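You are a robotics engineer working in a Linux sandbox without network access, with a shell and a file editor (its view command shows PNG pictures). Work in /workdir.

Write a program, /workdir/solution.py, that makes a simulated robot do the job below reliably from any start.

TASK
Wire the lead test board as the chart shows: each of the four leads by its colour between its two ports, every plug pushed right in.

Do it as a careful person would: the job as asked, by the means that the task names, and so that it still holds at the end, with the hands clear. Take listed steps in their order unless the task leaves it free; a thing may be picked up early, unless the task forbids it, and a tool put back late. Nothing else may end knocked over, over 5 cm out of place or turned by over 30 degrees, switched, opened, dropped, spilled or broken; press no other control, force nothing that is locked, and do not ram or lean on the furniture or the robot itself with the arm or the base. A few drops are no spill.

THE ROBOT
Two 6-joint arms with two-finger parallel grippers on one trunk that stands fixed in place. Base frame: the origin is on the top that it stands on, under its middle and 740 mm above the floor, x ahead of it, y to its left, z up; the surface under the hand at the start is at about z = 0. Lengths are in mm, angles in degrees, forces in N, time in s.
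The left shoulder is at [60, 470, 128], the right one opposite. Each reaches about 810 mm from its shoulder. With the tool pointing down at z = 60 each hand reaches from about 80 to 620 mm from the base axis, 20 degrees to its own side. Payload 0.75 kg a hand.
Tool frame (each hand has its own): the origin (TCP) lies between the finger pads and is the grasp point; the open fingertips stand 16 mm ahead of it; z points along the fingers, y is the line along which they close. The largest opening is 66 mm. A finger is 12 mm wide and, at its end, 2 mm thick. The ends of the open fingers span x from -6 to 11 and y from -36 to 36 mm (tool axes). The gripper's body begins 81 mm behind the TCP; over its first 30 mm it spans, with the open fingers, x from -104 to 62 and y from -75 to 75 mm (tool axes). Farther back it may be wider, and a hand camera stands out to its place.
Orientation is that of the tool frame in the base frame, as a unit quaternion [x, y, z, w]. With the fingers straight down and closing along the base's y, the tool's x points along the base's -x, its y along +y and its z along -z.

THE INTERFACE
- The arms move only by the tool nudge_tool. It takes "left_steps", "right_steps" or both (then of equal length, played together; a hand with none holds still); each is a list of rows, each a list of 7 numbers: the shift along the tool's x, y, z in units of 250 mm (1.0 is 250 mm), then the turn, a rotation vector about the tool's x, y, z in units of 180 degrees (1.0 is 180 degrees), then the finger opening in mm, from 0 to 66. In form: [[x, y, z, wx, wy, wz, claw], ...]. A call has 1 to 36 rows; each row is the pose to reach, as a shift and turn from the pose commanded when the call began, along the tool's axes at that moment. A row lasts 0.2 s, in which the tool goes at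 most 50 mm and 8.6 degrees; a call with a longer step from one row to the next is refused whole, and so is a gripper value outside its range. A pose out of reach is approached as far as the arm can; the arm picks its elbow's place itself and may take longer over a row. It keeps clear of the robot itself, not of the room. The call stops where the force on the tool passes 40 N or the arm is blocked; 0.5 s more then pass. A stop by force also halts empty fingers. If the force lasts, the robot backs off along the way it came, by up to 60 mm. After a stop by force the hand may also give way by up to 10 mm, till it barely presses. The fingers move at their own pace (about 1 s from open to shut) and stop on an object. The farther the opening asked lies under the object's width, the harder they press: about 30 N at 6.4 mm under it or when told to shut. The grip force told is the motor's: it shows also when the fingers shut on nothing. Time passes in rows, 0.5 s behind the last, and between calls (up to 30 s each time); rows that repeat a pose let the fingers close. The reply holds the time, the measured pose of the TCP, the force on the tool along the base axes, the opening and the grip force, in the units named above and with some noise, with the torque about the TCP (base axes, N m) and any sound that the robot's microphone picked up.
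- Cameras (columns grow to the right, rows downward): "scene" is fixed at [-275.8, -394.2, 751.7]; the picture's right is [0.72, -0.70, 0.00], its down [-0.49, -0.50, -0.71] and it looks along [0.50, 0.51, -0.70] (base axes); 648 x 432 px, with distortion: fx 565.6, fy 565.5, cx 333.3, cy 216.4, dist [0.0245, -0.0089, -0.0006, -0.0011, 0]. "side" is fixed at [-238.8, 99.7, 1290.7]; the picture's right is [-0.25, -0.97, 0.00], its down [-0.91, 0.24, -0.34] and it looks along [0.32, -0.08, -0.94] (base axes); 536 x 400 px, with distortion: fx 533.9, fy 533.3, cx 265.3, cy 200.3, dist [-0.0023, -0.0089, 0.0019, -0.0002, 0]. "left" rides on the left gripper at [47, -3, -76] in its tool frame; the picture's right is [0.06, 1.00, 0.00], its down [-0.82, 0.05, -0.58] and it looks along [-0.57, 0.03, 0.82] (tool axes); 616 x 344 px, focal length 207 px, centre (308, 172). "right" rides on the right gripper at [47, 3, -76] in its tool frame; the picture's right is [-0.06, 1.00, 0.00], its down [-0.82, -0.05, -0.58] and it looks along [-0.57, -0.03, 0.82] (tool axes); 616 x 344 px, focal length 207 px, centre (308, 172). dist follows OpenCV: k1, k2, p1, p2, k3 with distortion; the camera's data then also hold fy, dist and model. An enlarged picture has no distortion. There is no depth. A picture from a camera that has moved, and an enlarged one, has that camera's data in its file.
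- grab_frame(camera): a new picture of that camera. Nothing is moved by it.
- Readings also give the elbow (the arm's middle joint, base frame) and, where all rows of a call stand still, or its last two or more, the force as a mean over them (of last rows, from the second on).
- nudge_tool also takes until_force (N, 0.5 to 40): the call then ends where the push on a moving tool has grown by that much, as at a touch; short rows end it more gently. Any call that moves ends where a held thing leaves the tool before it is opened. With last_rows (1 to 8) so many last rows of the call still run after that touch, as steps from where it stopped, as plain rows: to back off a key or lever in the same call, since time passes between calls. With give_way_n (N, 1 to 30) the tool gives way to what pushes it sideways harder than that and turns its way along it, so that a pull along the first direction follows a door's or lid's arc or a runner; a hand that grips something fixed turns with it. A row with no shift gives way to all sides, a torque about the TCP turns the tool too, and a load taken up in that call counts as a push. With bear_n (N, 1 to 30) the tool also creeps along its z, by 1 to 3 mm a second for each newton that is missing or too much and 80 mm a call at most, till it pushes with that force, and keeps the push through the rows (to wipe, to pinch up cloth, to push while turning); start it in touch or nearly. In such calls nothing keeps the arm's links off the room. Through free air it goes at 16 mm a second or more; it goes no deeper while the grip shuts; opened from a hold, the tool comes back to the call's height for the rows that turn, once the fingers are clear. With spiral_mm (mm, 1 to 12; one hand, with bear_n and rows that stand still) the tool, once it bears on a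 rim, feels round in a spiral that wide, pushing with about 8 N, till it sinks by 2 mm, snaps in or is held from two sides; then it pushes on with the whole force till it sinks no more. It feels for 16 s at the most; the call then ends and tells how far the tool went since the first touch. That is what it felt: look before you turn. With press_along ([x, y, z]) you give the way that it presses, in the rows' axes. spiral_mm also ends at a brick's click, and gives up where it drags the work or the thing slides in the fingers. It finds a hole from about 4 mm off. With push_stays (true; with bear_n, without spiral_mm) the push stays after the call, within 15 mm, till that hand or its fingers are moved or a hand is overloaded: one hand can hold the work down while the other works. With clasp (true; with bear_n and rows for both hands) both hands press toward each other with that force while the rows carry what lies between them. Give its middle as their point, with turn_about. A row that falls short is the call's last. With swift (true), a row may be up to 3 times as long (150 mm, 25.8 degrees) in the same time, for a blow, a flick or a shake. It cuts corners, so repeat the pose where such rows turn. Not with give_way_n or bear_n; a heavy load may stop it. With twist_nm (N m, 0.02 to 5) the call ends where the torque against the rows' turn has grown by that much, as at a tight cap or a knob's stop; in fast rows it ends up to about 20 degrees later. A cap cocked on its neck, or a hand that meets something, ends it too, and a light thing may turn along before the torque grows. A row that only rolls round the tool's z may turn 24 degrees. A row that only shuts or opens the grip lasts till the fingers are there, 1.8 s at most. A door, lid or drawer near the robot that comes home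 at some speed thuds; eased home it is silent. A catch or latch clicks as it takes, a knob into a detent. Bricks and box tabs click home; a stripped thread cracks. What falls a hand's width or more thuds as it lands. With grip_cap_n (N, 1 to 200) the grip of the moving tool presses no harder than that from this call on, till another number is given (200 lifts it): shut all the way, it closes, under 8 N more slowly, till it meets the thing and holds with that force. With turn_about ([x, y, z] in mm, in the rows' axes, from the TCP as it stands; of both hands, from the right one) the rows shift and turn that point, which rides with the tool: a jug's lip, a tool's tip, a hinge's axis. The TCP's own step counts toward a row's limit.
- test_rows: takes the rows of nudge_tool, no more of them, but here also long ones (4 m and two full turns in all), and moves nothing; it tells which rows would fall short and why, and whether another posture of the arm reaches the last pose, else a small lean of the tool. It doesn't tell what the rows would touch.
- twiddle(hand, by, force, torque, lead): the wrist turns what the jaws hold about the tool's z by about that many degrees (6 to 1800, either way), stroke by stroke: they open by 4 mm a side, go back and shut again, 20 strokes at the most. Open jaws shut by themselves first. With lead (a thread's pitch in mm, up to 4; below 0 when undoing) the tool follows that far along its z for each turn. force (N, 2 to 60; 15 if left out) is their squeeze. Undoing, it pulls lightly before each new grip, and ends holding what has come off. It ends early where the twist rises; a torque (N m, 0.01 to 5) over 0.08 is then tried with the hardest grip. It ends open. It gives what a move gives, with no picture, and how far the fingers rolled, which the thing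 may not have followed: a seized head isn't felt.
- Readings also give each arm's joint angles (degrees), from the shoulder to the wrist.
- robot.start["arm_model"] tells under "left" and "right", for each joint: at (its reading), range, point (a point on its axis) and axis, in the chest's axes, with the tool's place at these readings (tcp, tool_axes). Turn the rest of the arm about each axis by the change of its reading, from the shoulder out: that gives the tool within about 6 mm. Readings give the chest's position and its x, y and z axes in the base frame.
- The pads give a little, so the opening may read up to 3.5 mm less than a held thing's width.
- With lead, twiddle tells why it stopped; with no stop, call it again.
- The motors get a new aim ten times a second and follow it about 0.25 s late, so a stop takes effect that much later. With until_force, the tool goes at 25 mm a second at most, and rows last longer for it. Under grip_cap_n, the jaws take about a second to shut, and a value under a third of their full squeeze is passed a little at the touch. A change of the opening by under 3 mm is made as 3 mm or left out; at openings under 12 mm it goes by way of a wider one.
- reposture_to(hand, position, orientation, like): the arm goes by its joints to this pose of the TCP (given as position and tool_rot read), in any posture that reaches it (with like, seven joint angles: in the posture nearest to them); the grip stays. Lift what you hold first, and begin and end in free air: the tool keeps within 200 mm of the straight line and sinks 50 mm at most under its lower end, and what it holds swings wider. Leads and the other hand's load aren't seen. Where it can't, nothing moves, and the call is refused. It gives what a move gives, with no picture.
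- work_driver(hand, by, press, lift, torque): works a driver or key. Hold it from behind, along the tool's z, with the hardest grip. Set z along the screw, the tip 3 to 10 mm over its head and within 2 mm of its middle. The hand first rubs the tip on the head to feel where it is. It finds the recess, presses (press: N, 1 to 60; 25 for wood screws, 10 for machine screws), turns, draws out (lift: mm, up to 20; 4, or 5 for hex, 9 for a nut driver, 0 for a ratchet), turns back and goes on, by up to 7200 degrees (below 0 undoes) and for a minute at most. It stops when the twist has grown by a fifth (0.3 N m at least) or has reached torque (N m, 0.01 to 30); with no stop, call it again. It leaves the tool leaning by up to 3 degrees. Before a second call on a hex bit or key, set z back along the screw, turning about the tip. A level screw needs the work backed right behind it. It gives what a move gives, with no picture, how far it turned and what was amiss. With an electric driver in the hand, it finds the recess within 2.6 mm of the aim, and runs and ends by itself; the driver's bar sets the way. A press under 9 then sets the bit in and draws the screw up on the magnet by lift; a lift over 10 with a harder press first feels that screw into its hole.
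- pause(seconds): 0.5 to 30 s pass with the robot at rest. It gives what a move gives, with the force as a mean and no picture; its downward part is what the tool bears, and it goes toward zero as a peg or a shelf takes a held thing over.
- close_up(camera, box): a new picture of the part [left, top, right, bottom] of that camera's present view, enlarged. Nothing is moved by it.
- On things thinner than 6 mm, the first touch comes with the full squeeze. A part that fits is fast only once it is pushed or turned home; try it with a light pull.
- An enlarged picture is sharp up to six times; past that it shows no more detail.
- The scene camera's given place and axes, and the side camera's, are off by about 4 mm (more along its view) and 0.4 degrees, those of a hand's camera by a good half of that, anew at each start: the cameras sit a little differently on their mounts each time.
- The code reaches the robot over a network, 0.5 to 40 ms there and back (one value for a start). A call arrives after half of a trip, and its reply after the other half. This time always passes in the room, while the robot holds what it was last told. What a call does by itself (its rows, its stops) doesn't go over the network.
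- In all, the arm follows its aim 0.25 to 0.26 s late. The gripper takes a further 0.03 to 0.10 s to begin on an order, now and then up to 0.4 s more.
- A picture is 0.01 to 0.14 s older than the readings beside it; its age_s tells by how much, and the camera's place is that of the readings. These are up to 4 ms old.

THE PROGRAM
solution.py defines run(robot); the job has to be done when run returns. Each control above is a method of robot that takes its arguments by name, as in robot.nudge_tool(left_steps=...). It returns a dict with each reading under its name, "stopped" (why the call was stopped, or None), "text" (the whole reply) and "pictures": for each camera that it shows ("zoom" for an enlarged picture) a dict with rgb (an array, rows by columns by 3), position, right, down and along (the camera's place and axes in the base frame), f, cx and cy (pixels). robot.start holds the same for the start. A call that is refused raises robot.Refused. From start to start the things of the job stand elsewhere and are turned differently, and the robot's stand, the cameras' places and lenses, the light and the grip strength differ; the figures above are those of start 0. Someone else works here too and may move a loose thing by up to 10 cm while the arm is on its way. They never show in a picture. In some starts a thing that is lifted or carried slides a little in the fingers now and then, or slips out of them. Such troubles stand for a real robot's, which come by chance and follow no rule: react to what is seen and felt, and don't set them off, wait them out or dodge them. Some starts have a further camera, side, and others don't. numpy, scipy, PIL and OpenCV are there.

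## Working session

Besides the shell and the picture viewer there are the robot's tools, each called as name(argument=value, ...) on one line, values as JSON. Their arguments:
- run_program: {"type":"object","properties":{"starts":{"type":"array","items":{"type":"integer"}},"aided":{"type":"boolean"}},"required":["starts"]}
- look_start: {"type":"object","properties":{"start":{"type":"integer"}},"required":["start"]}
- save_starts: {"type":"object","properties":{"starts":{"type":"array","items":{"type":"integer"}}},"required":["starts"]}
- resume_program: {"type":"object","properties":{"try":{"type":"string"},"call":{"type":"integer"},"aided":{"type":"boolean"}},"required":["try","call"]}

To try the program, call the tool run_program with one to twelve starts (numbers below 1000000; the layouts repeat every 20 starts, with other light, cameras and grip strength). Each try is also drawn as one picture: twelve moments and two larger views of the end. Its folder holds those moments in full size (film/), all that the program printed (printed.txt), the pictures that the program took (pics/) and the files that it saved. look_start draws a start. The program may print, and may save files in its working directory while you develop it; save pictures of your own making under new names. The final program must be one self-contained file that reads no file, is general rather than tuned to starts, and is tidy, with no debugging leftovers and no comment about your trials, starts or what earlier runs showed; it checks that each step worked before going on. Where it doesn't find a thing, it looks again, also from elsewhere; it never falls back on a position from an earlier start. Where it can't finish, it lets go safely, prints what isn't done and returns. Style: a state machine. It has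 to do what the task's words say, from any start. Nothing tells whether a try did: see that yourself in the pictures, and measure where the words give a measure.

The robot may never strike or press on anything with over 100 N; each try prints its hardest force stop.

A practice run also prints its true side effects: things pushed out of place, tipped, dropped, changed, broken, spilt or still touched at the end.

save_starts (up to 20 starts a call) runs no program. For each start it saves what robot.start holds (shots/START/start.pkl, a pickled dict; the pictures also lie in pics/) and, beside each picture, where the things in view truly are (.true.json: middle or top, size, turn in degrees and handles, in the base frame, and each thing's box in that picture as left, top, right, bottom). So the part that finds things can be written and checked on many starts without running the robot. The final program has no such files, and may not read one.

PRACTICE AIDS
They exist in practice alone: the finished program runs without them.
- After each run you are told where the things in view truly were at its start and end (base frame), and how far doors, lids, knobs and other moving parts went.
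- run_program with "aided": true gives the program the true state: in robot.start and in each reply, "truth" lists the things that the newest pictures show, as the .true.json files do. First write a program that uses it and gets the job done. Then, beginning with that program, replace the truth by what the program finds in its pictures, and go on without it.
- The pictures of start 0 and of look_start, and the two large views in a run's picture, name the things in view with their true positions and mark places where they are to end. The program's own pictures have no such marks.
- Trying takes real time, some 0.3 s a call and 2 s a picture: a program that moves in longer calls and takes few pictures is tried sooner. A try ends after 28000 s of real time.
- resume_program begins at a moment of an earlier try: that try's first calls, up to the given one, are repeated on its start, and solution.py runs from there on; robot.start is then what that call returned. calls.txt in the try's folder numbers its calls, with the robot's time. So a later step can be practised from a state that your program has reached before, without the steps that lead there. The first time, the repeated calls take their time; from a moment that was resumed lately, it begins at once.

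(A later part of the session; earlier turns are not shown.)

```bash
cd /workdir/dev; cat p_task.py
```

```text
# ---------------------------------------------------------------- the job

State = Enum("State", "FIND_BOARD CALIBRATE READ_CHART SURVEY CHOOSE APPROACH GRASP SET_DOWN CARRY "
                      "HOLD_BOARD AIM PUSH PUSH_HOME RELEASE CHECK_SEAT INSPECT FINISH DONE")
BOARD_HELD = (State.AIM, State.PUSH, State.PUSH_HOME, State.RELEASE)

# Poses (x, y, z, yaw, tilt) of the left hand on the board; the right hand's are their mirror images.
PARKED = (-70, 320, 150, 0, 20)
CALIBRATION_VIEWS = ((-70, 150, 150, 0, 20), (-50, 110, 90, -15, 20), (-40, 100, 80, -55, 25), (-20, 170, 70, 10, 20))
SURVEY_VIEWS = ((-105, 45, 165, 0, 3), (-15, 90, 140, -10, 0), (-105, 190, 165, 0, 3), (-15, 240, 140, 0, 0),
                (-190, 120, 165, -20, -5), (-50, 20, 120, -60, 5), (-105, 320, 165, 0, 3), (-190, 250, 165, 0, -5))
CHART_VIEW = (-90, 30, 190, -8, 45)

HOLD_READING = 21.0                         # N, with the joints' friction in it
ENTRY_FORCES, SEATING_FORCES, SHOULDER_FORCES = (6, 9, 12), (15, 17.5, 20, 22), (5, 10, 15, 19, 23, 27)
SEATED_DEPTH, SNAPPED_DEPTH = -0.9, -1.8    # mm from the seat as pictures measure it: in general, and just after a snap
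MOST_TRIES = {"search": 3, "approach": 16, "stroke": 45, "push home": 5, "hold": 3}
MOST_INSPECTIONS, MOST_ROUNDS = 5, 2


def view_pose(arm, view):
    x, y, z, yaw, tilt = view
    return hand_pose(x, arm.sign * y, z, arm.sign * yaw, tilt)


class Job:
    """The state machine: each state is the method of its name, and gives the next state."""

    def __init__(self, robot):
        self.robot = robot
        self.rig = self.layout = self.scene_board = None
        self.chart = {}                     # port: colour
        self.tries, self.given_up = Counter(), set()
        self.inspections = self.rounds = 0
        self.port = self.plug = self.plan = self.arm = None
        self.held = self.grasped = None     # the plug in the camera's frame: as last seen, and as it was taken
        self.holder = None                  # the arm that holds the board down
        self.last_place = None              # where the plug that is looked for last was
        self.standing = None                # the plug's pose from its seat, if it isn't right in

    def run(self, state=State.FIND_BOARD):
        while state is not State.DONE:
            try:
                if self.holder and state not in BOARD_HELD:
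                    self.park(self.holder)
                state = getattr(self, state.name.lower())()
            except (self.robot.Refused, np.linalg.LinAlgError) as error:
                print(f"{state.name} failed: {error}")
                state = State.DONE if state is State.FINISH else State.FINISH

    # -- helpers

    @property
    def shape(self):
        return SHAPES[self.port.kind]

    def open_ports(self):
        return [port for port in PORTS if port not in self.layout.seated | self.given_up]

    def kinds(self, colour):
        return [port.kind for port in PORTS if self.chart[port] == colour and port not in self.layout.seated]

    def plugs_for(self, port, least=0.0):
        """The best sightings of plugs that would do for this port, as many as there are such plugs."""
        colour = self.chart[port]
        plugs = [plug for plug in self.layout.lying if plug[:2] == (colour, port.kind) and plug.merit > least]
        return sorted(plugs, key=lambda plug: -plug.merit)[:self.kinds(colour).count(port.kind)]

    def count(self, what):
        self.tries[what, self.port] += 1
        return self.tries[what, self.port]

    def may_try(self, what):
        """Counts a try at the present port, and gives the port up after too many."""
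        if self.count(what) > MOST_TRIES[what]:
            self.given_up.add(self.port)
        return self.port not in self.given_up

    def plan_grasp(self, plug, port):
        return self.layout.choose_grasp(plug, port, self.tries["miss", port], 7 + 6 * self.tries["set down", port])

    def before_port(self, gap, aside=(0, 0)):
        """The plug with its tip this far before the port's mouth."""
        return frame((-gap - self.shape.tip, *aside)) @ seat(self.port)

    def tip(self):
        """The held plug's tip from the port's mouth: inward, to the left, upward."""
        return apply(inv(seat(self.port)) @ self.arm.where(self.held), [self.shape.tip, 0, 0])

    def holding(self):
        return self.held is not None and self.arm.width > 6

    def park(self, arm):
        """Takes a hand off the board's housings, and aside."""
        if arm is self.holder:
            self.holder = None
            arm.move([lifted(arm.where(arm.hand), 30)], arm.hand, pace=10)
            self.rig.loosen(1.5, 0.3)
            arm.move([frame((-70, 0, 10)) @ arm.where(arm.hand), view_pose(arm, PARKED)], arm.hand, 30, FULL_OPENING)
        if distance(arm.where(arm.hand), view_pose(arm, PARKED)) > 30:
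            arm.travel(view_pose(arm, PARKED), arm.hand, FULL_OPENING)

    def open_and_rise(self):
        arm, self.held = self.arm, None
        arm.grip(max(arm.width, self.shape.width) + 11)
        hand = arm.where(arm.hand)
        self.last_place = hand[:2, 3]
        arm.move([frame((-3, 0, 0)) @ hand @ frame((0, 0, -25)), frame((-15, 0, 50)) @ hand], arm.hand, pace=10)

    def back_out(self):
        """Draws the plug away from the port, to be set down and taken afresh."""
        self.arm.move([self.before_port(12), self.before_port(40)], self.held, pace=6)
        return State.SET_DOWN

    def lose_plug(self):
        self.open_and_rise()
        return State.CHOOSE

    # -- looking

    def fixed_picture(self, camera="scene"):
        return Picture(self.robot.grab_frame(camera=camera)["pictures"][camera])

    def without_plugs(self, arm, picture):
        """A copy of a hand's picture in which the seated plugs and the held one are hidden."""
        picture = copy.copy(picture)
        picture.hidden = picture.hidden.copy()
        for port in self.layout.seated:
            hide_plug(picture, SHAPES[port.kind], inv(arm.camera()) @ seat(port))
        if arm is self.arm and self.held is not None:
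            hide_plug(picture, self.shape, self.held)
        return picture

    def sight(self, arm, *close_ups):
        """Takes a picture and places the arm by the board in it. If the board has gone, the scene camera tells where."""
        pictures = [arm.picture(), *close_ups]
        if arm.see_board([self.without_plugs(arm, picture) for picture in pictures]) is False:
            board, fit = find_board(self.fixed_picture())
            step = step_of(inv(self.scene_board) @ board)
            if fit.support > 0.4 and np.linalg.norm(step * [1, 1, 0, 0, 0, 300]) > 8:
                self.rig.loosen(6, 1, step)
                self.scene_board = board
            if not arm.see_board([self.without_plugs(arm, picture) for picture in pictures]):
                return None
        self.map_leads(arm, pictures[0])
        return pictures[0]

    def map_leads(self, arm, picture, colours=()):
        """Enters the cords that a picture shows in the map, and the plugs of these colours in the layout."""
        view, layout = View(self.without_plugs(arm, picture), arm.camera()), self.layout
        pixels, shown = plan_view(view)
        for colour in COLOURS:
            level = picture.sample(tint(picture, colour), pixels) * shown
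            layout.cords[colour][shown] = level[shown] > (0.65 if colour == "yellow" else 0.35)
            if colour in colours and self.kinds(colour):
                for plug in layout.lying:
                    cell = cells_of(middle(plug))
                    if plug.colour == colour and middle(plug)[2] < 16 and shown[cell] and level[cell] < 0.25:
                        layout.forget(plug)
                for place in plug_places(level > LEAD_LEVELS[colour]):
                    layout.add(best_plug([view], colour, guesses_at(place, self.kinds(colour)), FLAT_DOUBT))

    def see_held(self, picture):
        """Measures the plug in the fingers, also if it has slid there."""
        fit, slid = (fit_plug([View(picture, np.eye(4))], self.plug.colour, self.shape, self.grasped,
                              body_spread(self.shape, self.grasped, *doubt))
                     for doubt in (((1.5, 0.6, 0.6), (2, 1.5, 1.5)), ((5, 0.8, 3), (6, 12, 2))))
        if slid.merit > fit.merit + 0.05 or (fit.surprise > 4 and slid.merit > fit.merit):
            fit, self.grasped = slid, slid.pose
        if fit.support > 0.6:
            self.held = fit.pose
        return fit.support > 0.6

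    def gauge(self):
        """Measures the held plug and the board from where the hand stands."""
        picture = self.arm.picture(apply(self.held, [-12, 0, 0]), 3.5)
        return self.see_held(picture) and self.sight(self.arm, picture) is not None

    def see_ports(self, arm, ports, rank=0):
        """Looks at a device; gives for each of these ports its plug's pose from the seat, or None if it has none."""
        device = ports[0].device
        views = [hand_pose(x, device.y + arm.sign * y, 95, -arm.sign * yaw, 15)
                 for x, y, yaw in ((-15, 0, 0), (-25, 45, 25), (-30, 90, 45))]
        views.sort(key=lambda view: self.layout.strain(arm, view, FULL_OPENING))
        arm.travel(views[rank], arm.hand, FULL_OPENING)
        picture = arm.picture(apply(inv(arm.camera()), (FACE_X - 15, device.y, PORT_Z)), 3.0)
        self.sight(arm, picture)
        found = {}
        for port in ports:
            best = None
            for out, shift, turn in ((0, 0.4, 2), (-3, 0.7, 5), (-7, 0.7, 8)):
                pose = frame((out, 0, 0)) @ seat(port)
                fit = fit_plug([View(picture, arm.camera())], self.chart[port], SHAPES[port.kind], pose,
                               adjoint(pose) @ spread((2, shift, 0.7 * shift), (turn / 2, turn, turn)))
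                best = fit if best is None or fit.merit > best.merit + 0.08 else best
                if best.merit > 0.8:
                    break
            found[port] = inv(seat(port)) @ best.pose if best.support > 0.55 else None
        return found

    # -- states: getting to know the place

    def find_board(self):
        cameras = [camera for camera in ("scene", "side") if camera in self.robot.start["pictures"]]
        for camera in 2 * cameras:
            board, fit = find_board(self.fixed_picture(camera))
            if fit.support > 0.4:
                self.rig, self.scene_board = Rig(self.robot, board), board
                self.layout = Layout(self.rig.arms)
                return State.CALIBRATE
        print("The test board wasn't found.")
        return State.FINISH

    def calibrate(self):
        for arm in self.rig.arms:
            fingers, sightings = arm.see_fingers(), 0
            for view in CALIBRATION_VIEWS:
                arm.move([lifted(view_pose(arm, view), 0 if sightings else 150 - view[2])], arm.hand)
                sightings += self.sight(arm) is not None
                fingers = fingers or arm.see_fingers()
            self.park(arm)
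            if not fingers or sightings < 2:
                print(f"The {arm.side} hand's camera doesn't make out its fingers and the board.")
                return State.FINISH
        return State.READ_CHART

    def chart_views(self):
        for camera in ("scene", "side"):
            if camera in self.robot.start["pictures"]:
                whole = Picture(self.robot.start["pictures"][camera])
                pixels = whole.project(apply(inv(whole.pose) @ self.scene_board, CHART_ZONE))
                box = np.clip([pixels.min(0), pixels.max(0)], 0, [whole.width, whole.height]).ravel().tolist()
                picture = Picture(self.robot.close_up(camera=camera, box=box)["pictures"]["zoom"])
                yield View(picture, inv(self.scene_board) @ picture.pose)
        for arm in self.rig.arms:
            self.park(self.rig.other(arm))
            arm.travel(view_pose(arm, CHART_VIEW), arm.hand)
            yield View(arm.picture(apply(inv(arm.camera()), CHART_ZONE.mean(0)), 2.2), arm.camera())

    def read_chart(self):
        for view in self.chart_views():
            colours = read_chart(*view)
            if colours:
                self.chart = dict(zip(PORTS, colours))
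                return State.SURVEY
        print("The chart couldn't be read.")
        return State.FINISH

    def survey(self):
        """Looks down on the board from one place after another: at first for all plugs, later for the missing one."""
        ports = [self.port] if self.port else PORTS
        stands = [(arm, view_pose(arm, view)) for view in SURVEY_VIEWS for arm in self.rig.arms]
        if self.last_place is not None:
            stands.sort(key=lambda stand: np.linalg.norm(apply(stand[1], [-20, 0, 140])[:2] - self.last_place))
        for looks, (arm, pose) in enumerate(stands):
            if self.layout.strain(arm, pose, FULL_OPENING) < IMPOSSIBLE:
                self.park(self.rig.other(arm))
                arm.travel(pose, arm.hand, FULL_OPENING)
                self.sight(arm)
                self.map_leads(arm, arm.picture(np.array([0, -0.3, 1]), 1.7), {self.chart[port] for port in ports})
                least = 0.65 if looks < 2 else 0.45
                if all(len(self.plugs_for(port, least)) > 0 for port in ports) or (looks >= 3 and not self.port):
                    break
        return State.CHOOSE

    def lead_order(self, port):
        """A lead that is begun comes first, then those that stay on their side and lie near the devices."""
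        if self.port and self.chart[port] == self.chart[self.port]:
            return -np.inf
        places = [(other, middle(plug)) for other in self.open_ports() if self.chart[other] == self.chart[port]
                  for plug in self.plugs_for(other)]
        crossings = sum(place[1] * other.y < 0 for other, place in places)
        return 20 * crossings - max([place[0] for _, place in places], default=BOARD_HALF[0])

    def choose(self):
        """Of a lead's plugs, those that need another grip are moved first, in an order that keeps cords off plugs."""
        if not self.open_ports():
            return State.INSPECT
        colour = self.chart[min(self.open_ports(), key=self.lead_order)]
        ports = [port for port in self.open_ports() if self.chart[port] == colour]
        options = [(port, plug, self.plan_grasp(plug, port)) for port in ports for plug in self.plugs_for(port)]
        for port in ports:
            if not any(option[0] is port and option[2] for option in options):
                self.port = port
                for plug in self.plugs_for(port):
                    self.last_place = middle(plug)[:2]
                    self.layout.forget(plug)
                return State.SURVEY if self.may_try("search") else State.CHOOSE

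        def order(option):
            port, plug, plan = option
            return plan.direct, -middle(plug)[0] if plan.direct else middle(plug)[0], -abs(port.y)

        self.port, self.plug, self.plan = min((option for option in options if option[2]), key=order)
        self.arm, self.last_place = self.plan.arm, middle(self.plug)[:2]
        return State.APPROACH if self.may_try("approach") else State.CHOOSE

    # -- states: taking a plug

    def close_view(self, point):
        picture = self.arm.picture(apply(inv(self.arm.camera()), point), 2.9)
        return View(self.without_plugs(self.arm, picture), self.arm.camera())

    def approach(self):
        """Measures the plug from two places above it; if it lies otherwise than thought, the choice is made anew."""
        arm, plug, hand, layout = self.arm, self.plug, self.plan.hand, self.layout
        self.park(self.rig.other(arm))
        aside = [lifted(hand @ frame((0, 32 * side, 0)), 62) for side in (1, -1)]
        arm.travel(min(aside, key=lambda pose: layout.strain(arm, pose, 50)), arm.hand, 50)
        wide, views = self.sight(arm), [self.close_view(middle(plug))]
        place, seen = place_near(views[0], plug), None
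        layout.forget(plug)
        if place:
            arm.move([lifted(hand, 32)], arm.hand, 14, self.plan.width + 24)
            views.append(self.close_view((*place[:2], middle(plug)[2])))
            seen = measure_plug(views, plug, place_near(views[1], plug) or place, self.kinds(plug.colour))
        if not seen or seen.merit < 0.58:
            layout.mistaken += [plug._replace(merit=min(plug.merit, 0.6))] if seen else []
            for picture in (views[-1].picture, None if seen else wide):
                if picture:
                    self.map_leads(arm, picture, [plug.colour])
            return State.CHOOSE
        self.map_leads(arm, views[-1].picture)
        layout.forget(seen)
        layout.lying.append(seen)
        plan = self.plan_grasp(seen, self.port) if seen.kind == plug.kind else None
        if plan and plan.arm is arm:
            change = step_of(inv(plan.hand) @ hand)
            if np.linalg.norm(change[:3]) < 16 and np.linalg.norm(change[3:]) < math.radians(30):
                self.plug, self.plan = seen, plan
                return State.GRASP
        return State.CHOOSE

    def grasp(self):
        arm, shape, plan = self.arm, self.shape, self.plan
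        opening = plan.width + GRASP_ROOMS[self.tries["miss", self.port] % 3]
        if arm.move([plan.hand @ frame((0, 0, -20))], arm.hand, 8, opening):
            down = arm.lower(plan.hand)
            in_hand = squared(shape, inv(arm.where(arm.hand)) @ self.plug.pose)
            arm.grip(0)
            if shape.height - 3 < arm.width < girth(shape, 30) + 1:
                self.held = self.grasped = arm.hand @ in_hand
                self.layout.forget(self.plug)
                if np.linalg.norm(self.tip()[1:]) < 4 and self.tip()[0] > -2:
                    return State.HOLD_BOARD
                arm.move([lifted(arm.where(self.held), 40)], self.held, pace=10)
                self.layout.cords[self.plug.colour][:] = False
                if plan.direct and down and -2.5 < arm.width - shape.width < 0.3:
                    return State.CARRY
                self.count("miss" if plan.direct else "detour")
                return State.SET_DOWN
        self.count("miss")
        self.open_and_rise()
        return State.CHOOSE

    def set_down(self):
        """Lays the plug where a hand can take it afresh."""
        arm, shape = self.arm, self.shape
        if self.holding():
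            self.gauge()
            plug = self.plug._replace(pose=arm.where(self.held))
            usual = inv(grasp_pose(shape, 20))
            places = (self.layout.choose_set_down(arm, plug, in_hand, self.port) for in_hand in (inv(arm.hand) @ self.held, usual))
            place = next(places)
            if place is None:
                self.held, place = arm.hand @ usual, next(places)
            if place is None:
                place = lying_pose(shape, min(middle(plug)[0], 0), middle(plug)[1], heading(plug.pose))
            arm.travel(lifted(place, 22), self.held)
        if self.holding():
            self.sight(arm)
            arm.move([lifted(place, 0.7)], self.held, pace=4)
        if not self.holding():
            return self.lose_plug()
        self.open_and_rise()
        self.layout.lying.append(self.plug._replace(pose=place, merit=0.7))
        self.count("set down")
        return State.CHOOSE

    # -- states: plugging in

    def carry(self):
        arm = self.arm
        if self.holding() and arm.travel(self.before_port(45), self.held) and self.sight(arm):
            if arm.move([self.before_port(20)], self.held, pace=10) and self.holding():
                return State.HOLD_BOARD
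        return State.SET_DOWN

    def hold_board(self):
        """The free hand presses its closed fingertips on a housing, so that the board doesn't slide."""
        arm, onward = self.rig.other(self.arm), State.PUSH_HOME if self.held is None else State.AIM
        tip = arm.hand @ frame(FINGERTIP)
        working = [seat(self.port) @ frame((-back, 0, 0)) @ grasp_pose(self.shape, 20) for back in (0, 40)]
        balls = [hand_balls(hand, 30) for hand in working + [self.arm.where(self.arm.hand)]]
        spot = self.layout.choose_hold(arm, self.port, [np.concatenate(part) for part in zip(*balls)])
        if spot is None:
            return onward
        arm.travel(frame((-70, 0, 35)) @ spot, tip, FULL_OPENING)
        self.sight(arm)
        self.holder = arm
        if arm.move([lifted(spot, 30), lifted(spot, 8)], tip, 10, opening=0):
            for depth in range(0, 9, 2):
                if not arm.press(lifted(spot, -depth), tip, np.array([0, 0, -11.0])) or arm.force[2] > HOLD_READING:
                    break
        self.rig.loosen(1, 0.2)
        return State.HOLD_BOARD if arm.force[2] < HOLD_READING - 6 and self.count("hold") < MOST_TRIES["hold"] else onward

    def push_with(self, force):
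        """Pushes the held plug along the port's axis with this force."""
        depth = min(self.tip()[0] + 1, self.shape.tip + 1)
        return self.arm.press(self.before_port(-depth), self.held, np.array([force, 0, 0.0]))

    def ease_off(self):
        self.arm.press(self.arm.where(self.held), self.held, np.zeros(3))

    def aim(self):
        """Touches the port lightly, stroke after stroke, till the tip gives way under a gentle push."""
        arm, aside = self.arm, np.zeros(2)
        for stroke in range(15):
            if not self.holding():
                return self.lose_plug()
            if not self.may_try("stroke"):
                break
            if stroke % 3 == 0:
                arm.move([self.before_port(7)], self.held, pace=5)
                if not self.gauge() or self.layout.strain_at_port(arm, self.port, inv(arm.hand) @ self.held) > IMPOSSIBLE:
                    break
            self.rig.snapped = False
            arm.move([self.before_port(12, aside)], self.held, pace=4)
            arm.press(self.before_port(-0.5, aside), self.held, np.array([3.0, 0, 0]))
            inward, *miss = self.tip()
            if np.hypot(*miss) < 1.6 or inward > 3:
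                depths = [self.push_with(force) and self.tip()[0] for force in ENTRY_FORCES]
                if depths[-1] - depths[0] > 1.1 or depths[-1] > 4 or self.rig.snapped:
                    return State.PUSH
                self.ease_off()
            aside = np.clip(aside - 0.4 * np.array(miss), -2, 2)
        return self.back_out()

    def push(self):
        """Pushes harder step by step till the plug has snapped in, or slides in the fingers."""
        for force in SEATING_FORCES:
            snapped = self.rig.snapped
            if self.tip()[0] > self.shape.tip + 3.5 or not self.push_with(force) or snapped:
                break
        self.ease_off()
        if self.rig.snapped or not self.holding():
            return State.RELEASE
        reckoned = self.tip()[0]
        if self.gauge() and self.tip()[0] > max(self.shape.tip - 4.5, 2.5):
            if self.tip()[0] > self.shape.tip - 1 or self.tip()[0] < reckoned - 2 or self.tries["jam", self.port]:
                return State.RELEASE
        return State.AIM if self.count("jam") % 3 else self.back_out()

    def push_home(self):
        """Takes a plug that stands out by its sleeve, and pushes on the back of its body."""
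        arm, shape = self.arm, self.shape
        hand = lifted(grasp_pose(shape, 20, shift=-shape.body / 2 - 5), -1.5)
        goal = seat(self.port) @ self.standing @ hand
        self.rig.snapped = False
        if arm.travel(goal @ frame((0, 0, -28)), arm.hand, 24) and self.sight(arm) and arm.lower(goal):
            self.held = arm.hand @ inv(arm.where(arm.hand)) @ seat(self.port) @ self.standing
            arm.grip(0)
            for force in SHOULDER_FORCES:
                snapped = self.rig.snapped
                if not 3 < arm.width < 8 or self.tip()[0] > shape.tip + 4.5 or not self.push_with(force) or snapped:
                    break
            self.ease_off()
        return State.RELEASE

    def release(self):
        self.open_and_rise()
        return State.CHECK_SEAT

    def check_seat(self):
        port, seated = self.port, self.layout.seated
        seated.add(port)
        for rank in (0, 1):
            self.standing = self.see_ports(self.arm, [port], rank)[port]
            if self.standing is not None and self.standing[0, 3] > (SNAPPED_DEPTH if self.rig.snapped else SEATED_DEPTH):
                return State.CHOOSE
        seated.remove(port)
        self.last_place = np.array([FACE_X - 40, port.y])
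        if self.standing is None or not self.may_try("push home"):
            return State.CHOOSE
        off = step_of(self.standing)
        if off[0] > -5 and np.linalg.norm(off[4:]) < math.radians(7) and self.tries["push home", port] % 3:
            return State.HOLD_BOARD
        self.layout.lying.append(Plug(self.chart[port], port.kind, seat(port) @ self.standing, 0.7))
        return State.CHOOSE

    # -- states: the end

    def inspect(self):
        """Looks at every plug once more, as a cord may have pulled at it since; then takes up what was given up."""
        self.inspections, self.rig.snapped = self.inspections + 1, False
        for device in DEVICES if self.inspections <= MOST_INSPECTIONS else ():
            ports = [port for port in self.layout.seated if port.device is device]
            if ports:
                self.arm = self.rig.arms[device.y < 0]
                self.park(self.rig.other(self.arm))
                for port, pose in self.see_ports(self.arm, ports).items():
                    if pose is None or pose[0, 3] <= SEATED_DEPTH:
                        self.port = port
                        return State.CHECK_SEAT
        self.rounds += 1
        if self.given_up and self.rounds < MOST_ROUNDS:
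            self.tries, self.given_up, self.layout.mistaken = Counter(), set(), []
            return State.CHOOSE
        return State.FINISH

    def finish(self):
        if self.holding():
            self.set_down()
        for arm in self.rig.arms if self.rig else ():
            self.park(arm)
        left = [port.name for port in PORTS if not self.layout or port not in self.layout.seated]
        print("Not done: " + ", ".join(left) if left else "All eight plugs are in as the chart shows.")
        return State.DONE


def run(robot):
    Job(robot).run()
```

```bash
cd /workdir/dev; cat p_plan.py p_see.py p_plug.py p_board.py
```

```text
# ---------------------------------------------------------------- choosing poses for the hands

Grasp = namedtuple("Grasp", "arm hand width direct")    # direct: the plug can go on to its port in this grip
FINGER_BALLS = np.array([[FINGER_NEAR, 1, 15, 1], [FINGER_FAR, 1, 15, 1], [10, 8, -5, 3], [-8, 4, -5, 2],
                         [15, 18, -31, 4], [-15, 9, -30, 3], [24, 22, -55, 5], [-17, 20, -55, 5]])
BODY_BALLS = np.array([[8, 71, -85, 4.5], [-8, 71, -85, 4.5], [0, 63, -93, 13], [0, 40, -93, 13], [0, 15, -93, 13],
                       [-88, 12, -122, 17], [-60, 12, -122, 17], [-30, 12, -122, 17], [50, 10, -88, 18],
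                       [0, 0, -135, 42], [0, 0, -180, 42], [45, 0, -130, 25]])
CHART_BLOCK = ((190, -300, 0), (400, 320, 270))
MAST_RADIUS = 50.0
GRASP_SHIFTS, GRASP_ROOMS = (0, -5, 3), (12, 8, 18)     # along the body, and to spare between the fingers
IMPOSSIBLE = 100


def hand_balls(hand, opening):
    """The middles and radii of balls that fill out the hand at this pose."""
    half = np.vstack([FINGER_BALLS + [0, opening / 2, 0, 0], BODY_BALLS])
    balls = np.vstack([half, half * [1, -1, 1, 1]])
    return apply(hand, balls[:, :3]), balls[:, 3]


def gap_to_boxes(points, radii, boxes):
    low, high = np.array(boxes, float).transpose(1, 0, 2)[:, :, None]
    return (np.linalg.norm(np.maximum(np.maximum(low - points, points - high), 0), axis=-1) - radii).min()


def gap_to_plug(points, radii, plug):
    shape = SHAPES[plug.kind]
    box = (-shape.body, -shape.width / 2, -shape.height / 2), (shape.tip, shape.width / 2, shape.height / 2)
    return gap_to_boxes(apply(inv(plug.pose), points), radii, [box])


def gap_between(first, second):
    return (np.linalg.norm(first[0][:, None] - second[0], axis=-1) - first[1][:, None] - second[1]).min()


def gap_to_line(point, start, end):
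    share = np.clip((point - start) @ (end - start) / max((end - start) @ (end - start), 1), 0, 1)
    return np.linalg.norm(start + share * (end - start) - point)


def lift_needed(hand, opening):
    """How far the hand must rise from this pose to keep clear of the ground."""
    points, radii = hand_balls(hand, opening)
    return max(0.0, (ground(points, 3) + 0.8 + radii - points[:, 2]).max())


def grasp_pose(shape, tilt, roll=0, shift=0, reverse=False):
    """The hand in a plug's frame, with the fingertips nearly down to its underside; angles in degrees."""
    rotation = hand_rotation(0, math.radians(tilt))
    centre = rolled(frame((-shape.body / 2, 0, 0), rot(2, np.pi * reverse)), roll)
    return centre @ frame([shift - 6, 0, 1 - shape.height / 2] - rotation @ FINGERTIP, rotation)


def squared(shape, pose):
    """Where a plug, given in the hand's frame, comes to lie once the fingers have closed on it."""
    along = unit(pose[:3, 0] * [1, 0, 1])
    across = np.array([0, -np.sign(along[0]), 0])
    up = np.cross(along, across)
    twist = math.degrees(math.atan2(up @ pose[:3, 1], across @ pose[:3, 1]))
    centre = apply(pose, [-shape.body / 2, 0, 0]) * [1, 0, 1]
    square = frame(centre + along * shape.body / 2, np.column_stack([along, across, up]))
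    return square if shape.round else rolled(square, (twist + 90 * round(twist / 90)) / 2)


class Layout:
    """What is known of the things on the board, and the choices of pose that follow from it."""

    def __init__(self, arms):
        self.arms = arms
        self.seated = set()                     # ports
        self.lying, self.mistaken = [], []      # plugs, and sightings that a close look didn't bear out
        self.cords = {colour: np.zeros(PLAN[0].shape, bool) for colour in COLOURS}

    def forget(self, plug):
        self.lying = [other for other in self.lying if other.colour != plug.colour or apart(other, plug) > 12]

    def add(self, plug):
        """Takes in a sighting, unless a much better one or a mistaken one is known from that place."""
        known, mistaken = ([other.merit for other in plugs if other.colour == plug.colour and apart(other, plug) < 12]
                           for plugs in (self.lying, self.mistaken))
        if plug.merit > max([0.35, *(merit - 0.15 for merit in known), *(merit + 0.1 for merit in mistaken)]):
            self.forget(plug)
            self.lying.append(plug)

    def cover(self, pose, xs, ys, colours):
        """The share of a grid of places round a plug on which a cord or a plug of these colours was seen."""
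        cells = cells_of(apply(pose, [[x, y, 0] for x in xs for y in ys]))
        return np.any([self.cords[colour][cells] for colour in colours], axis=0).mean()

    def strain(self, arm, hand, opening, without=None):
        """How awkward this pose of a hand is: 0 if easy, IMPOSSIBLE or more if out of reach or in the way of a thing."""
        points, radii = hand_balls(hand, opening)
        plugs = [((28, port.y - 9, PORT_Z - 7), (FACE_X, port.y + 9, PORT_Z + 7)) for port in self.seated - {without}]
        mast = np.linalg.norm(apply(arm.board_in_base(), points)[:, :2], axis=1) - radii - MAST_RADIUS
        room = min(gap_to_boxes(points, radii, [*HOUSINGS, DOCK_REST, CHART_BLOCK, *plugs]), mast.min())
        margin = arm.margin(arm.joints_for(hand, arm.hand))
        return min(max(0, 20 - margin), 40) ** 2 / 40 + 0.8 * max(0, 7 - room) + IMPOSSIBLE * (margin < 1 or room < 2)

    def strain_at_port(self, arm, port, in_hand):
        return self.strain(arm, seat(port) @ inv(in_hand), SHAPES[port.kind].width)

    def choose_grasp(self, plug, port, misses=0, detour=7):
        """The easiest grasp of a lying plug. `detour` is the cost of having to set it down again."""
        shape, base, best, least = SHAPES[plug.kind], upright(plug.pose), None, IMPOSSIBLE
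        near = [other for other in self.lying if 12 < apart(other, plug) < 60 and other.merit > 0.6]
        for arm, reverse, shift, tilt, roll in itertools.product(
                self.arms, (False, True), GRASP_SHIFTS, (20, 14, 26, 6, 36, -4), (0, 7, -7, 14, -14, 23, -23)):
            twist = 0 if shape.round else roll_of(plug.pose) - (-roll if reverse else roll)
            askew, width = abs((twist + 45) % 90 - 45), girth(shape, twist)
            cost = 10 * reverse + 0.4 * abs(shift - GRASP_SHIFTS[misses % 3]) + 0.15 * abs(tilt - 20)
            cost += 0.15 * abs(roll) + 0.45 * askew
            if cost >= least:
                continue
            hand, opening = base @ grasp_pose(shape, tilt, roll, shift, reverse), width + GRASP_ROOMS[misses % 3]
            lift = lift_needed(hand, opening)
            hand = hand @ frame((0, 0, lift / hand[2, 2]))
            cost += 0.3 * lift ** 2 + max(self.strain(arm, lifted(hand, height), opening) for height in (0, 60))
            sides = [side * (width / 2 + gap) for side in (1, -1) for gap in (3, 5, 7)]
            cost += 20 * self.cover(upright(hand @ frame(FINGERTIP)), np.arange(-11, 2, 2), sides, COLOURS)
            cost += sum(2 * max(0, 3 - gap_to_plug(*hand_balls(hand, opening), other)) for other in near)
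            onward = IMPOSSIBLE
            if not reverse and abs(twist) < 7.5 and lift < 3.5:
                onward = self.strain_at_port(arm, port, squared(shape, inv(hand) @ plug.pose)) + 0.4 * askew
            if cost + min(onward, detour) < least:
                best, least = Grasp(arm, hand, width, onward < detour), cost + min(onward, detour)
        return best

    def choose_set_down(self, arm, plug, in_hand, port):
        """A free place for the held plug from which a hand can take it on to its port."""
        shape, usual = SHAPES[plug.kind], grasp_pose(SHAPES[plug.kind], 20)
        taker = min(self.arms, key=lambda taker: self.strain_at_port(taker, port, inv(usual)))
        others = [colour for colour in COLOURS if colour != plug.colour]
        here, behind = middle(plug)[:2], apply(plug.pose, [-100, 0, 0])[:2]
        plugs = [middle(other)[:2] for other in self.lying if other.merit > 0.6]
        best, least = None, IMPOSSIBLE
        for roll, x, y, yaw in itertools.product(
                (0, 20, -20, 45, -45), range(-120, 1, 20), range(-125, 126, 25), np.radians(range(-90, 91, 15))):
            turn = wrap(yaw - heading(plug.pose))
            cost = 0.5 * abs(roll) + 2 * abs(turn) + 0.01 * np.linalg.norm(here - (x, y))
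            if cost >= least:
                continue
            pose = lying_pose(shape, x, y, yaw, roll)
            rear = apply(pose, [-70, 0, 0])[:2]
            for other in plugs:
                cord = min(gap_to_line(other, rear, pose[:2, 3]), gap_to_line(other, rear, behind))
                cost += max(0, 60 - np.linalg.norm(other - (x, y))) + 0.2 * max(0, 30 - cord)
            if cost < least:
                cost += 60 * self.cover(pose, np.arange(-shape.body - 16, shape.tip + 6, 2), range(-22, 23, 2), others)
            if cost < least:
                lift = lift_needed(pose @ inv(in_hand), arm.width + 10)
                pose = lifted(pose, lift)
                cost += 0.1 * lift ** 2 + self.strain(arm, pose @ inv(in_hand), arm.width + 14)
            if cost < least:
                sprung = [lying_pose(shape, x, y, yaw - share * np.clip(turn, -1, 1)) for share in (0, 0.4)]
                cost += min(max(self.strain(taker, place @ usual, shape.width + 14) for place in sprung), 40)
            if cost < least:
                best, least = pose, cost
        return best

    def choose_hold(self, arm, port, working):
        """A place on top of a housing for the closed fingertips, near the port but clear of the working hand."""
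        best, least = None, IMPOSSIBLE
        for device, share, yaw, tilt in itertools.product(DEVICES, (-1, -0.5, 0, 0.5, 1), (0, 20, 40, 55), (20, 30, 40)):
            y, pad = device.y + share * (device.width / 2 - 22), 2 * (device.name == "PHONE DOCK")
            tip = hand_pose(FACE_X + 23, y, device.top + 1.5 + pad, -arm.sign * yaw, tilt)
            hand, aside = tip @ frame(-FINGERTIP), arm.sign * (y - port.y)
            cost = 0.04 * aside + 0.02 * abs(yaw - 40) + 0.05 * tilt
            if aside > 165 and cost < least:
                cost += max(self.strain(arm, lifted(hand, height), 0) for height in (10, 35))
                gap = min(gap_between(hand_balls(frame(way) @ hand, 0), working) for way in ((0, 0, 0), (-70, 0, 35)))
                cost += 0.2 * max(0, 50 - gap) + IMPOSSIBLE * (gap < 20)
                if cost < least:
                    best, least = tip, cost
        return best


# ---------------------------------------------------------------- finding plugs

Plug = namedtuple("Plug", "colour kind pose merit")
View = namedtuple("View", "picture camera")                # the camera's pose is on the board
LEAD_LEVELS = {"red": 0.45, "yellow": 0.9, "blue": 0.35, "green": 0.35}     # the least tint of a plug; wood has less
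PLAN = np.mgrid[-280:75, -450:450].astype(np.float32)      # x and y of a map of the ground, 1 mm a cell
FLAT_DOUBT, LOOSE_DOUBT = ((3, 3, 1), (5, 2, 14), 1), ((3, 3, 2), (14, 10, 12), 6)      # shifts, turns, along the sight


def hide_plug(picture, shape, pose):
    """Keeps a plug, given in the camera's frame, out of further fits."""
    for ends, width, height in (((-shape.body - SLEEVE_LENGTH, 0), shape.width, shape.height + 0.5),
                                ((0, shape.tip), shape.tip_width + 0.6, 5.0)):
        corners = apply(pose, [[x, y * width / 2, z * height / 2] for x in ends for y in (-1, 1) for z in (-1, 1)])
        if corners[:, 2].min() > 15:
            cv2.fillConvexPoly(picture.hidden, cv2.convexHull(picture.project(corners).astype(np.int32)), 255)


def plan_view(view, height=BOARD_TOP + 6):
    """The pixel of each map cell, and whether the picture shows that cell well: near, and not at a slant."""
    picture, camera = view
    seen = apply(inv(camera), np.stack([*PLAN, np.full_like(PLAN[0], height)], -1))
    pixels, far = picture.project(seen), np.linalg.norm(seen, axis=-1)
    steep = camera[2, 3] - BOARD_TOP > 0.45 * far
    return pixels, steep & (seen[..., 2] > 20) & (far < 1.3 * picture.focal[0]) & picture.shows(pixels)


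def cells_of(points):
    cells = np.rint(np.atleast_2d(points)[:, :2] - PLAN[:, 0, 0]).astype(int)
    return tuple(np.clip(cells, 0, np.array(PLAN[0].shape) - 1).T)


def thick_patches(mask, radius):
    """The cells of each patch of the mask that a disc of this radius fits round."""
    core = cv2.distanceTransform(mask.astype(np.uint8), cv2.DIST_L2, 5) > radius
    _, labels, stats, _ = cv2.connectedComponentsWithStats(core.astype(np.uint8))
    return [np.argwhere(labels[y:y + h, x:x + w] == label) + (y, x)
            for label, (x, y, w, h, _) in enumerate(stats) if label]


def plug_places(mask):
    """Places (x, y, heading) where a map of one lead's colour has something thicker than a cord."""
    places = []
    for cells in thick_patches(mask, 3.8):
        if 30 < len(cells) < 1500:
            along = np.linalg.eigh(np.cov(cells.T))[1][:, 1]
            places.append((*(cells.mean(0) + PLAN[:, 0, 0]), math.atan2(along[1], along[0])))
    return places


def ground(points, margin=0):
    """The height of the board or the table under each point."""
    return BOARD_TOP * (np.abs(np.asarray(points)[..., :2]) < np.add(BOARD_HALF, margin)).all(-1)


def lying_pose(shape, x, y, yaw, roll=0):
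    """A plug that lies on the ground, with the middle of its body at x, y."""
    height = ground((x, y)) + girth(shape, 90 - roll) / 2
    return rolled(frame((x, y, height), rot(2, yaw)), roll) @ frame((shape.body / 2, 0, 0))


def middle(plug):
    return apply(plug.pose, [-SHAPES[plug.kind].body / 2, 0, 0])


def apart(first, second):
    return np.linalg.norm(middle(first) - middle(second))


def body_spread(shape, pose, shift, turn):
    """A spread about the middle of the plug's body, along its axes, as steps in the frame that `pose` is given in."""
    return adjoint(pose @ frame((-shape.body / 2, 0, 0))) @ spread(shift, turn)


def place_near(view, plug):
    """The place of the patch of its colour that is nearest to where a plug is thought to lie; None if none is near."""
    pixels, shown = plan_view(view, middle(plug)[2])
    level = view.picture.sample(tint(view.picture, plug.colour), pixels) * shown
    places = {math.dist(place[:2], middle(plug)[:2]): place for place in plug_places(level > LEAD_LEVELS[plug.colour])}
    return places[min(places)] if places and min(places) < 25 else None


def fit_plug(views, colour, shape, pose, basis):
    pictures, cameras = zip(*views)
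    return Fit(pictures, plug_outline(shape), pose, basis, [tint(picture, colour) for picture in pictures], cameras)


def try_plug(views, colour, kind, pose, doubt):
    """Fits one kind of plug near this pose. The merit also asks for a coloured body and sleeve, and a bare tip."""
    shape, (picture, camera) = SHAPES[kind], views[-1]
    for narrowing in (1, 0.35):
        sight = np.r_[doubt[2] * unit(camera[:3, 3] - pose[:3, 3]), 0, 0, 0]
        fit = fit_plug(views, colour, shape, pose, narrowing * np.c_[body_spread(shape, pose, *doubt[:2]), sight])
        pose = fit.pose
    pixels = picture.project(apply(inv(camera) @ pose, [[x, 0, 0] for x in (-shape.body - 8, -shape.body / 2, 6)]))[None]
    sleeve, body, tip = picture.sample(tint(picture, colour), pixels)[0] / LEAD_LEVELS[colour]
    merit = fit.merit + 0.1 * np.clip(sleeve - tip, -1, 1) - 0.3 * (body < 0.8) - 0.3 * np.sum(~picture.shows(pixels))
    plug = Plug(colour, kind, rolled(upright(pose), 0 if shape.round else roll_of(pose)), merit)
    flat = lying_pose(shape, *middle(plug)[:2], heading(pose))
    off = step_of(inv(flat) @ plug.pose)
    if off[2] < 2.5 and np.linalg.norm(off[3:]) < math.radians(7):
        return plug._replace(pose=flat, merit=plug.merit - 0.03 * max(0, -off[2] - 3))
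    return plug


def best_plug(views, colour, guesses, doubt):
    """The best fit from these guesses, each a kind and a pose."""
    return max((try_plug(views, colour, *guess, doubt) for guess in guesses), key=lambda plug: plug.merit)


def guesses_at(place, kinds, turns=(0, 180), rolls=(0,)):
    return [(kind, lying_pose(SHAPES[kind], *place[:2], place[2] + math.radians(turn), roll))
            for kind in sorted(set(kinds)) for turn in turns for roll in ((0,) if SHAPES[kind].round else rolls)]


def measure_plug(views, plug, place, kinds):
    """Measures a plug from several sides; the worse it fits, the more kinds and ways of lying are tried."""
    rounds = ([(plug.kind, plug.pose)], guesses_at(place, kinds), guesses_at(place, kinds, rolls=(-50, 50, 90)),
              guesses_at(place, kinds, turns=(45, 90, 135, 225, 270, 315), rolls=(0, 90)))
    best = best_plug(views, plug.colour, rounds[0], FLAT_DOUBT)
    if best.merit < 0.8:
        best = best_plug(views, plug.colour, rounds[0] + rounds[1], FLAT_DOUBT)
    for guesses, enough in zip(rounds, (0.85, 0.82, 0.78, 0.68)):
        if best.merit < enough:
            other = best_plug(views, plug.colour, guesses, LOOSE_DOUBT)
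            best = other if other.merit > best.merit + 0.02 else best
    return best


# ---------------------------------------------------------------- the chart

CHART_ZONE = np.array([[x, y, z] for x, z in ((220, 60), (380, 260)) for y in (-260, 290)], float)


def read_chart(picture, camera):
    """The colours of the row of plug symbols, one for each port from left to right; None if it isn't made out."""
    scale = picture.focal[0] / apply(inv(camera), CHART_ZONE.mean(0))[2]
    masks = {colour: tint(picture, colour) > 0.4 for colour in COLOURS}
    rightward = unit(np.diff(picture.project(apply(inv(camera), CHART_ZONE[[1, 0]])), axis=0)[0])
    for radius in (3.6, 3.1, 4.2, 2.7):
        symbols = [(cells.mean(0)[::-1], colour) for colour in COLOURS for cells in thick_patches(masks[colour], radius * scale)
                   if 12 < len(cells) / scale ** 2 < 400]
        spots = np.array([spot for spot, _ in symbols])
        for first, last in itertools.permutations(spots, 2):
            way, length = unit(last - first), np.linalg.norm(last - first)
            if way @ rightward < 0.9 or not 230 < length / scale < 450:
                continue
            along, aside = (spots - first) @ way, (spots - first) @ [-way[1], way[0]]
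            row = [symbols[i][1] for i in np.argsort(along) if abs(aside[i]) < 6 * scale and -1 < along[i] < length + 1]
            if sorted(row) == sorted(2 * COLOURS):
                return row
    return None


# ---------------------------------------------------------------- plugs
# Plug frame: origin where the metal tip leaves the body, x along the tip, z up when it lies flat.

Shape = namedtuple("Shape", "width height body tip tip_width round")
SHAPES = {"wide": Shape(17.0, 10.0, 30.0, 9.0, 12.0, False),
          "narrow": Shape(14.0, 10.0, 26.0, 6.0, 8.4, False),
          "barrel": Shape(12.0, 12.0, 30.0, 10.0, 5.5, True),
          "jack": Shape(12.0, 12.0, 28.0, 14.0, 3.5, True)}
SLEEVE_LENGTH, SLEEVE_RADII, EDGE_RADIUS, ROUND_REAR = 10.0, (3.4, 2.4), 1.6, 0.8
COLOURS = ("red", "yellow", "blue", "green")


def girth(shape, roll):
    """How wide a plug is between the fingers if it is rolled by so many degrees."""
    sides = np.array([shape.width, shape.height]) - 2 * EDGE_RADIUS
    return shape.width if shape.round else sides @ np.abs(rot(0, math.radians(roll))[1, 1:]) + 2 * EDGE_RADIUS


def upright(pose):
    """The same axis, rolled so that z points up as far as it can."""
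    along = pose[:3, 0]
    across = unit(np.cross([0, 0, 1], along))
    return frame(pose[:3, 3], np.column_stack([along, across, np.cross(along, across)]))


def roll_of(pose):
    """Degrees, up to a quarter turn either way, by which a plug is rolled; its two broad faces are alike."""
    return (math.degrees(math.atan2(pose[2, 1], pose[2, 2])) + 90) % 180 - 90


def chroma(rgb, colour):
    """How far each pixel leans toward one lead colour, in grey levels."""
    r, g, b = (rgb[..., i].astype(np.float32) for i in range(3))
    return {"red": lambda: r - np.maximum(g, b) - np.maximum(g - b, b - g),
            "yellow": lambda: np.minimum(r, 1.25 * g) - b - np.maximum(g - r, 0),
            "blue": lambda: b - np.maximum(r, g) - 0.5 * np.maximum(r - g, 0),
            "green": lambda: g - np.maximum(r, b) - 0.5 * np.maximum(b - r - 30, 0)}[colour]()


def tint(picture, colour):
    """About 1 on the lead's colour, lit or shaded, and 0 elsewhere."""
    if colour not in picture.tints:
        picture.tints[colour] = np.maximum(chroma(picture.smooth, colour), 0) * 2.5 / (picture.smooth.max(2) + 90)
    return picture.tints[colour]


def cone_outline(rear, front, radii, eye, gap, slack, rims=(False, False)):
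    """The silhouette of a cone along x; `rims` asks for the arcs at its rear and front."""
    bearing, distance = math.atan2(eye[2], eye[1]), math.hypot(eye[1], eye[2])
    slope = (radii[1] - radii[0]) / (front - rear)
    graze = math.acos(np.clip((radii[0] + slope * (eye[0] - rear)) / distance, -1, 1))
    parts = []
    for angle in (bearing + graze, bearing - graze):
        out = np.array([0, math.cos(angle), math.sin(angle)])
        start, end = np.array([rear, 0, 0]) + radii[0] * out, np.array([front, 0, 0]) + radii[1] * out
        parts.append((line_points(start, end, max(2, round((front - rear) / gap))), end - start, out, STEP, slack))
    for wanted, x, radius, way in zip(rims, (rear, front), radii, (-1, 1)):
        if wanted:
            faces_eye = way * (eye[0] - x) > 0
            angle = bearing + faces_eye * np.pi + np.linspace(-1.15, 1.15, max(3, round(2.6 * radius / gap)))
            out = np.c_[0 * angle, np.cos(angle), np.sin(angle)]
            parts.append((np.array([x, 0, 0]) + radius * out, np.cross([1, 0, 0], out), out + [3 * way, 0, 0], STEP, slack))
    return parts


def plug_outline(shape):
    """The model function for the coloured parts of a plug: its body and its sleeve."""
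    low = np.array([-shape.body, -shape.width / 2, -shape.height / 2])
    high = np.array([0, shape.width / 2, shape.height / 2])

    def model(eye, picture):
        gap = max(0.6, 3.5 * np.linalg.norm(eye) / picture.focal[0])
        if shape.round:
            radius = shape.width / 2 - 0.1
            body = Outline(cone_outline(ROUND_REAR - shape.body, 0, (radius, radius), eye, gap, 0.1, (True, True)))
        else:
            body = Outline(box_outline(low, high, EDGE_RADIUS, eye, gap, STEP, 0.1))
        sleeve = Outline(cone_outline(-shape.body - SLEEVE_LENGTH, -shape.body, SLEEVE_RADII[::-1], eye, gap, 0.15))
        body.keep(~sight_meets_box(body.point, eye, (-shape.body - 40, -3.5, -3.5), (-shape.body, 3.5, 3.5)))
        sleeve.keep(~sight_meets_box(sleeve.point, eye, low - 0.5, high + 0.5))
        return body.join(sleeve)
    return model


# ---------------------------------------------------------------- the test board
# Board frame: origin under the board's middle, x toward the devices, y to the left, z up.

BOARD_HALF, BOARD_TOP = (155.0, 370.0), 8.0
FACE_X, PORT_Z, PORT_PITCH = 70.0, 40.0, 54.0

Device = namedtuple("Device", "name y width top depth ports")
Port = namedtuple("Port", "name kind y device")
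DEVICES = (Device("METER", 245.3, 98.6, 92.9, 69, (("IN", "narrow"), ("OUT", "wide"))),
           Device("POWER PACK", 90.1, 138.5, 102.7, 74, (("OUT A", "wide"), ("OUT B", "wide"))),
           Device("PHONE DOCK", -80, 119.4, 83.3, 74, (("POWER", "barrel"), ("AUDIO", "jack"))),
           Device("SPEAKER", -245.2, 128.6, 138, 75, (("POWER", "narrow"), ("AUX", "jack"))))
PORTS = [Port(f"{device.name} {name}", kind, device.y + side * PORT_PITCH / 2, device)
         for device in DEVICES for side, (name, kind) in zip((1, -1), device.ports)]
OPENINGS = {"wide": (13.1, 5.4), "narrow": (9.5, 3.5), "barrel": (6.2,), "jack": (4.2,)}
HOUSINGS = [(np.array([FACE_X, d.y - d.width / 2, BOARD_TOP]), np.array([FACE_X + d.depth, d.y + d.width / 2, d.top]))
            for d in DEVICES]
DOCK_PAD, DOCK_REST = ((83.1, -34, 83.3), (83.1, -126, 83.3)), ((112, -120, 70), (140, -40, 122))


def seat(port):
    """The pose of a plug that is right in."""
    return frame((FACE_X, port.y, PORT_Z))


def panel_outline(y, z, size, corner, gap, kind, slack):
    """A rectangle (width, height) or a circle (diameter,) on the devices' front plane."""
    if len(size) == 1:
        count = max(4, round(math.pi * size[0] / gap))
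        angle = (np.arange(count) + 0.5) * 2 * np.pi / count
        out = np.c_[0 * angle, np.cos(angle), np.sin(angle)]
        return [(np.array([FACE_X, y, z]) + out * size[0] / 2, np.cross([1, 0, 0], out), out, kind, slack)]
    parts = []
    for along, out, length, distance in (([0, 1, 0], [0, 0, 1], *size), ([0, 0, 1], [0, 1, 0], *size[::-1])):
        half = np.multiply(along, length / 2 - corner)
        for way in (np.array(out), -np.array(out)):
            middle = np.array([FACE_X, y, z]) + way * distance / 2
            count = max(1, round((length - 2 * corner) / gap))
            parts.append((line_points(middle - half, middle + half, count), along, way, kind, slack))
    return parts


def board_outline(eye, picture):
    """The board's rim, the housings, and what is printed on their fronts."""
    parts = []
    for index, (device, (low, high)) in enumerate(zip(DEVICES, HOUSINGS)):
        pixel = np.linalg.norm(eye - [FACE_X, device.y, PORT_Z]) / picture.focal[0]
        parts += box_outline(low, high, 3.5, eye, max(3.0, 7 * pixel), STEP, 0.5)
        if eye[0] > FACE_X - 10:
            continue
        gap = max(0.9, 3.5 * pixel)
        for port in PORTS[2 * index:2 * index + 2]:
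            if device.name != "PHONE DOCK":
                parts += panel_outline(port.y, PORT_Z, (22.6, 14.7), 3, 1.3 * gap, BRIGHT, 0.12)
            elif pixel < 0.45:
                parts += panel_outline(port.y, PORT_Z, (22.4, 14.4), 3, 1.3 * gap, LINE, 0.08)
            parts += panel_outline(port.y, PORT_Z, OPENINGS[port.kind], 0.7, gap, DARK, 0.08)
        if device.name == "METER":
            parts += panel_outline(device.y, 77.1, (72.5, 20.4), 3, 2.5 * gap, BRIGHT, 0.15)
        if device.name == "PHONE DOCK" and eye[2] > device.top + 5:
            parts.append((line_points(*DOCK_PAD, round(25 / gap)), [0, 1, 0], [-1, 0, -0.3], DARK, 0.2))
        if device.name == "POWER PACK":
            for lamp in range(4):
                parts += panel_outline(device.y + 16 * (lamp - 1.5), 83.5, (5.3,), 0, 2 * gap, BRIGHT, 0.15)
    x, y = BOARD_HALF
    for way in (1, -1):
        parts.append((line_points((way * x, -y, BOARD_TOP), (way * x, y, BOARD_TOP), 70), [0, 1, 0], [way, 0, 0], STEP, 0.6))
        parts.append((line_points((-x, way * y, BOARD_TOP), (x, way * y, BOARD_TOP), 30), [1, 0, 0], [0, way, 0], STEP, 0.6))
    outline = Outline(parts)
    in_shade = (outline.point[:, 2] < BOARD_TOP + 4) & (np.abs(outline.point[:, 0] - 110) < 43) & (np.abs(outline.point[:, 1]) < 330)
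    outline.slack[in_shade] = 2.5
    hidden = sight_meets_box(outline.point, eye, *DOCK_REST, upto=1)
    for low, high in HOUSINGS:
        hidden |= sight_meets_box(outline.point, eye, low + 1.7, high - 1.7, upto=1)
    return outline.keep(~hidden)


def find_board(picture):
    """Searches the table in front of the robot; gives the board's pose in the base frame and the fit."""
    fits = []
    for x in range(230, 430, 60):
        for y in range(-180, 181, 60):
            pose = inv(picture.pose) @ frame((x, y, 0))
            fits.append(Fit([picture], board_outline, pose, adjoint(pose) @ spread((24, 24, 4), (0.3, 0.3, 3))))
    fits.sort(key=lambda fit: -fit.matched)
    fits = [Fit([picture], board_outline, fit.pose, adjoint(fit.pose) @ spread(6, (0.4, 0.4, 1.5))) for fit in fits[:4]]
    best = max(fits, key=lambda fit: fit.matched)
    pose = picture.pose @ best.pose
    return frame((*pose[:2, 3], 0), rot(2, heading(pose))), best
```

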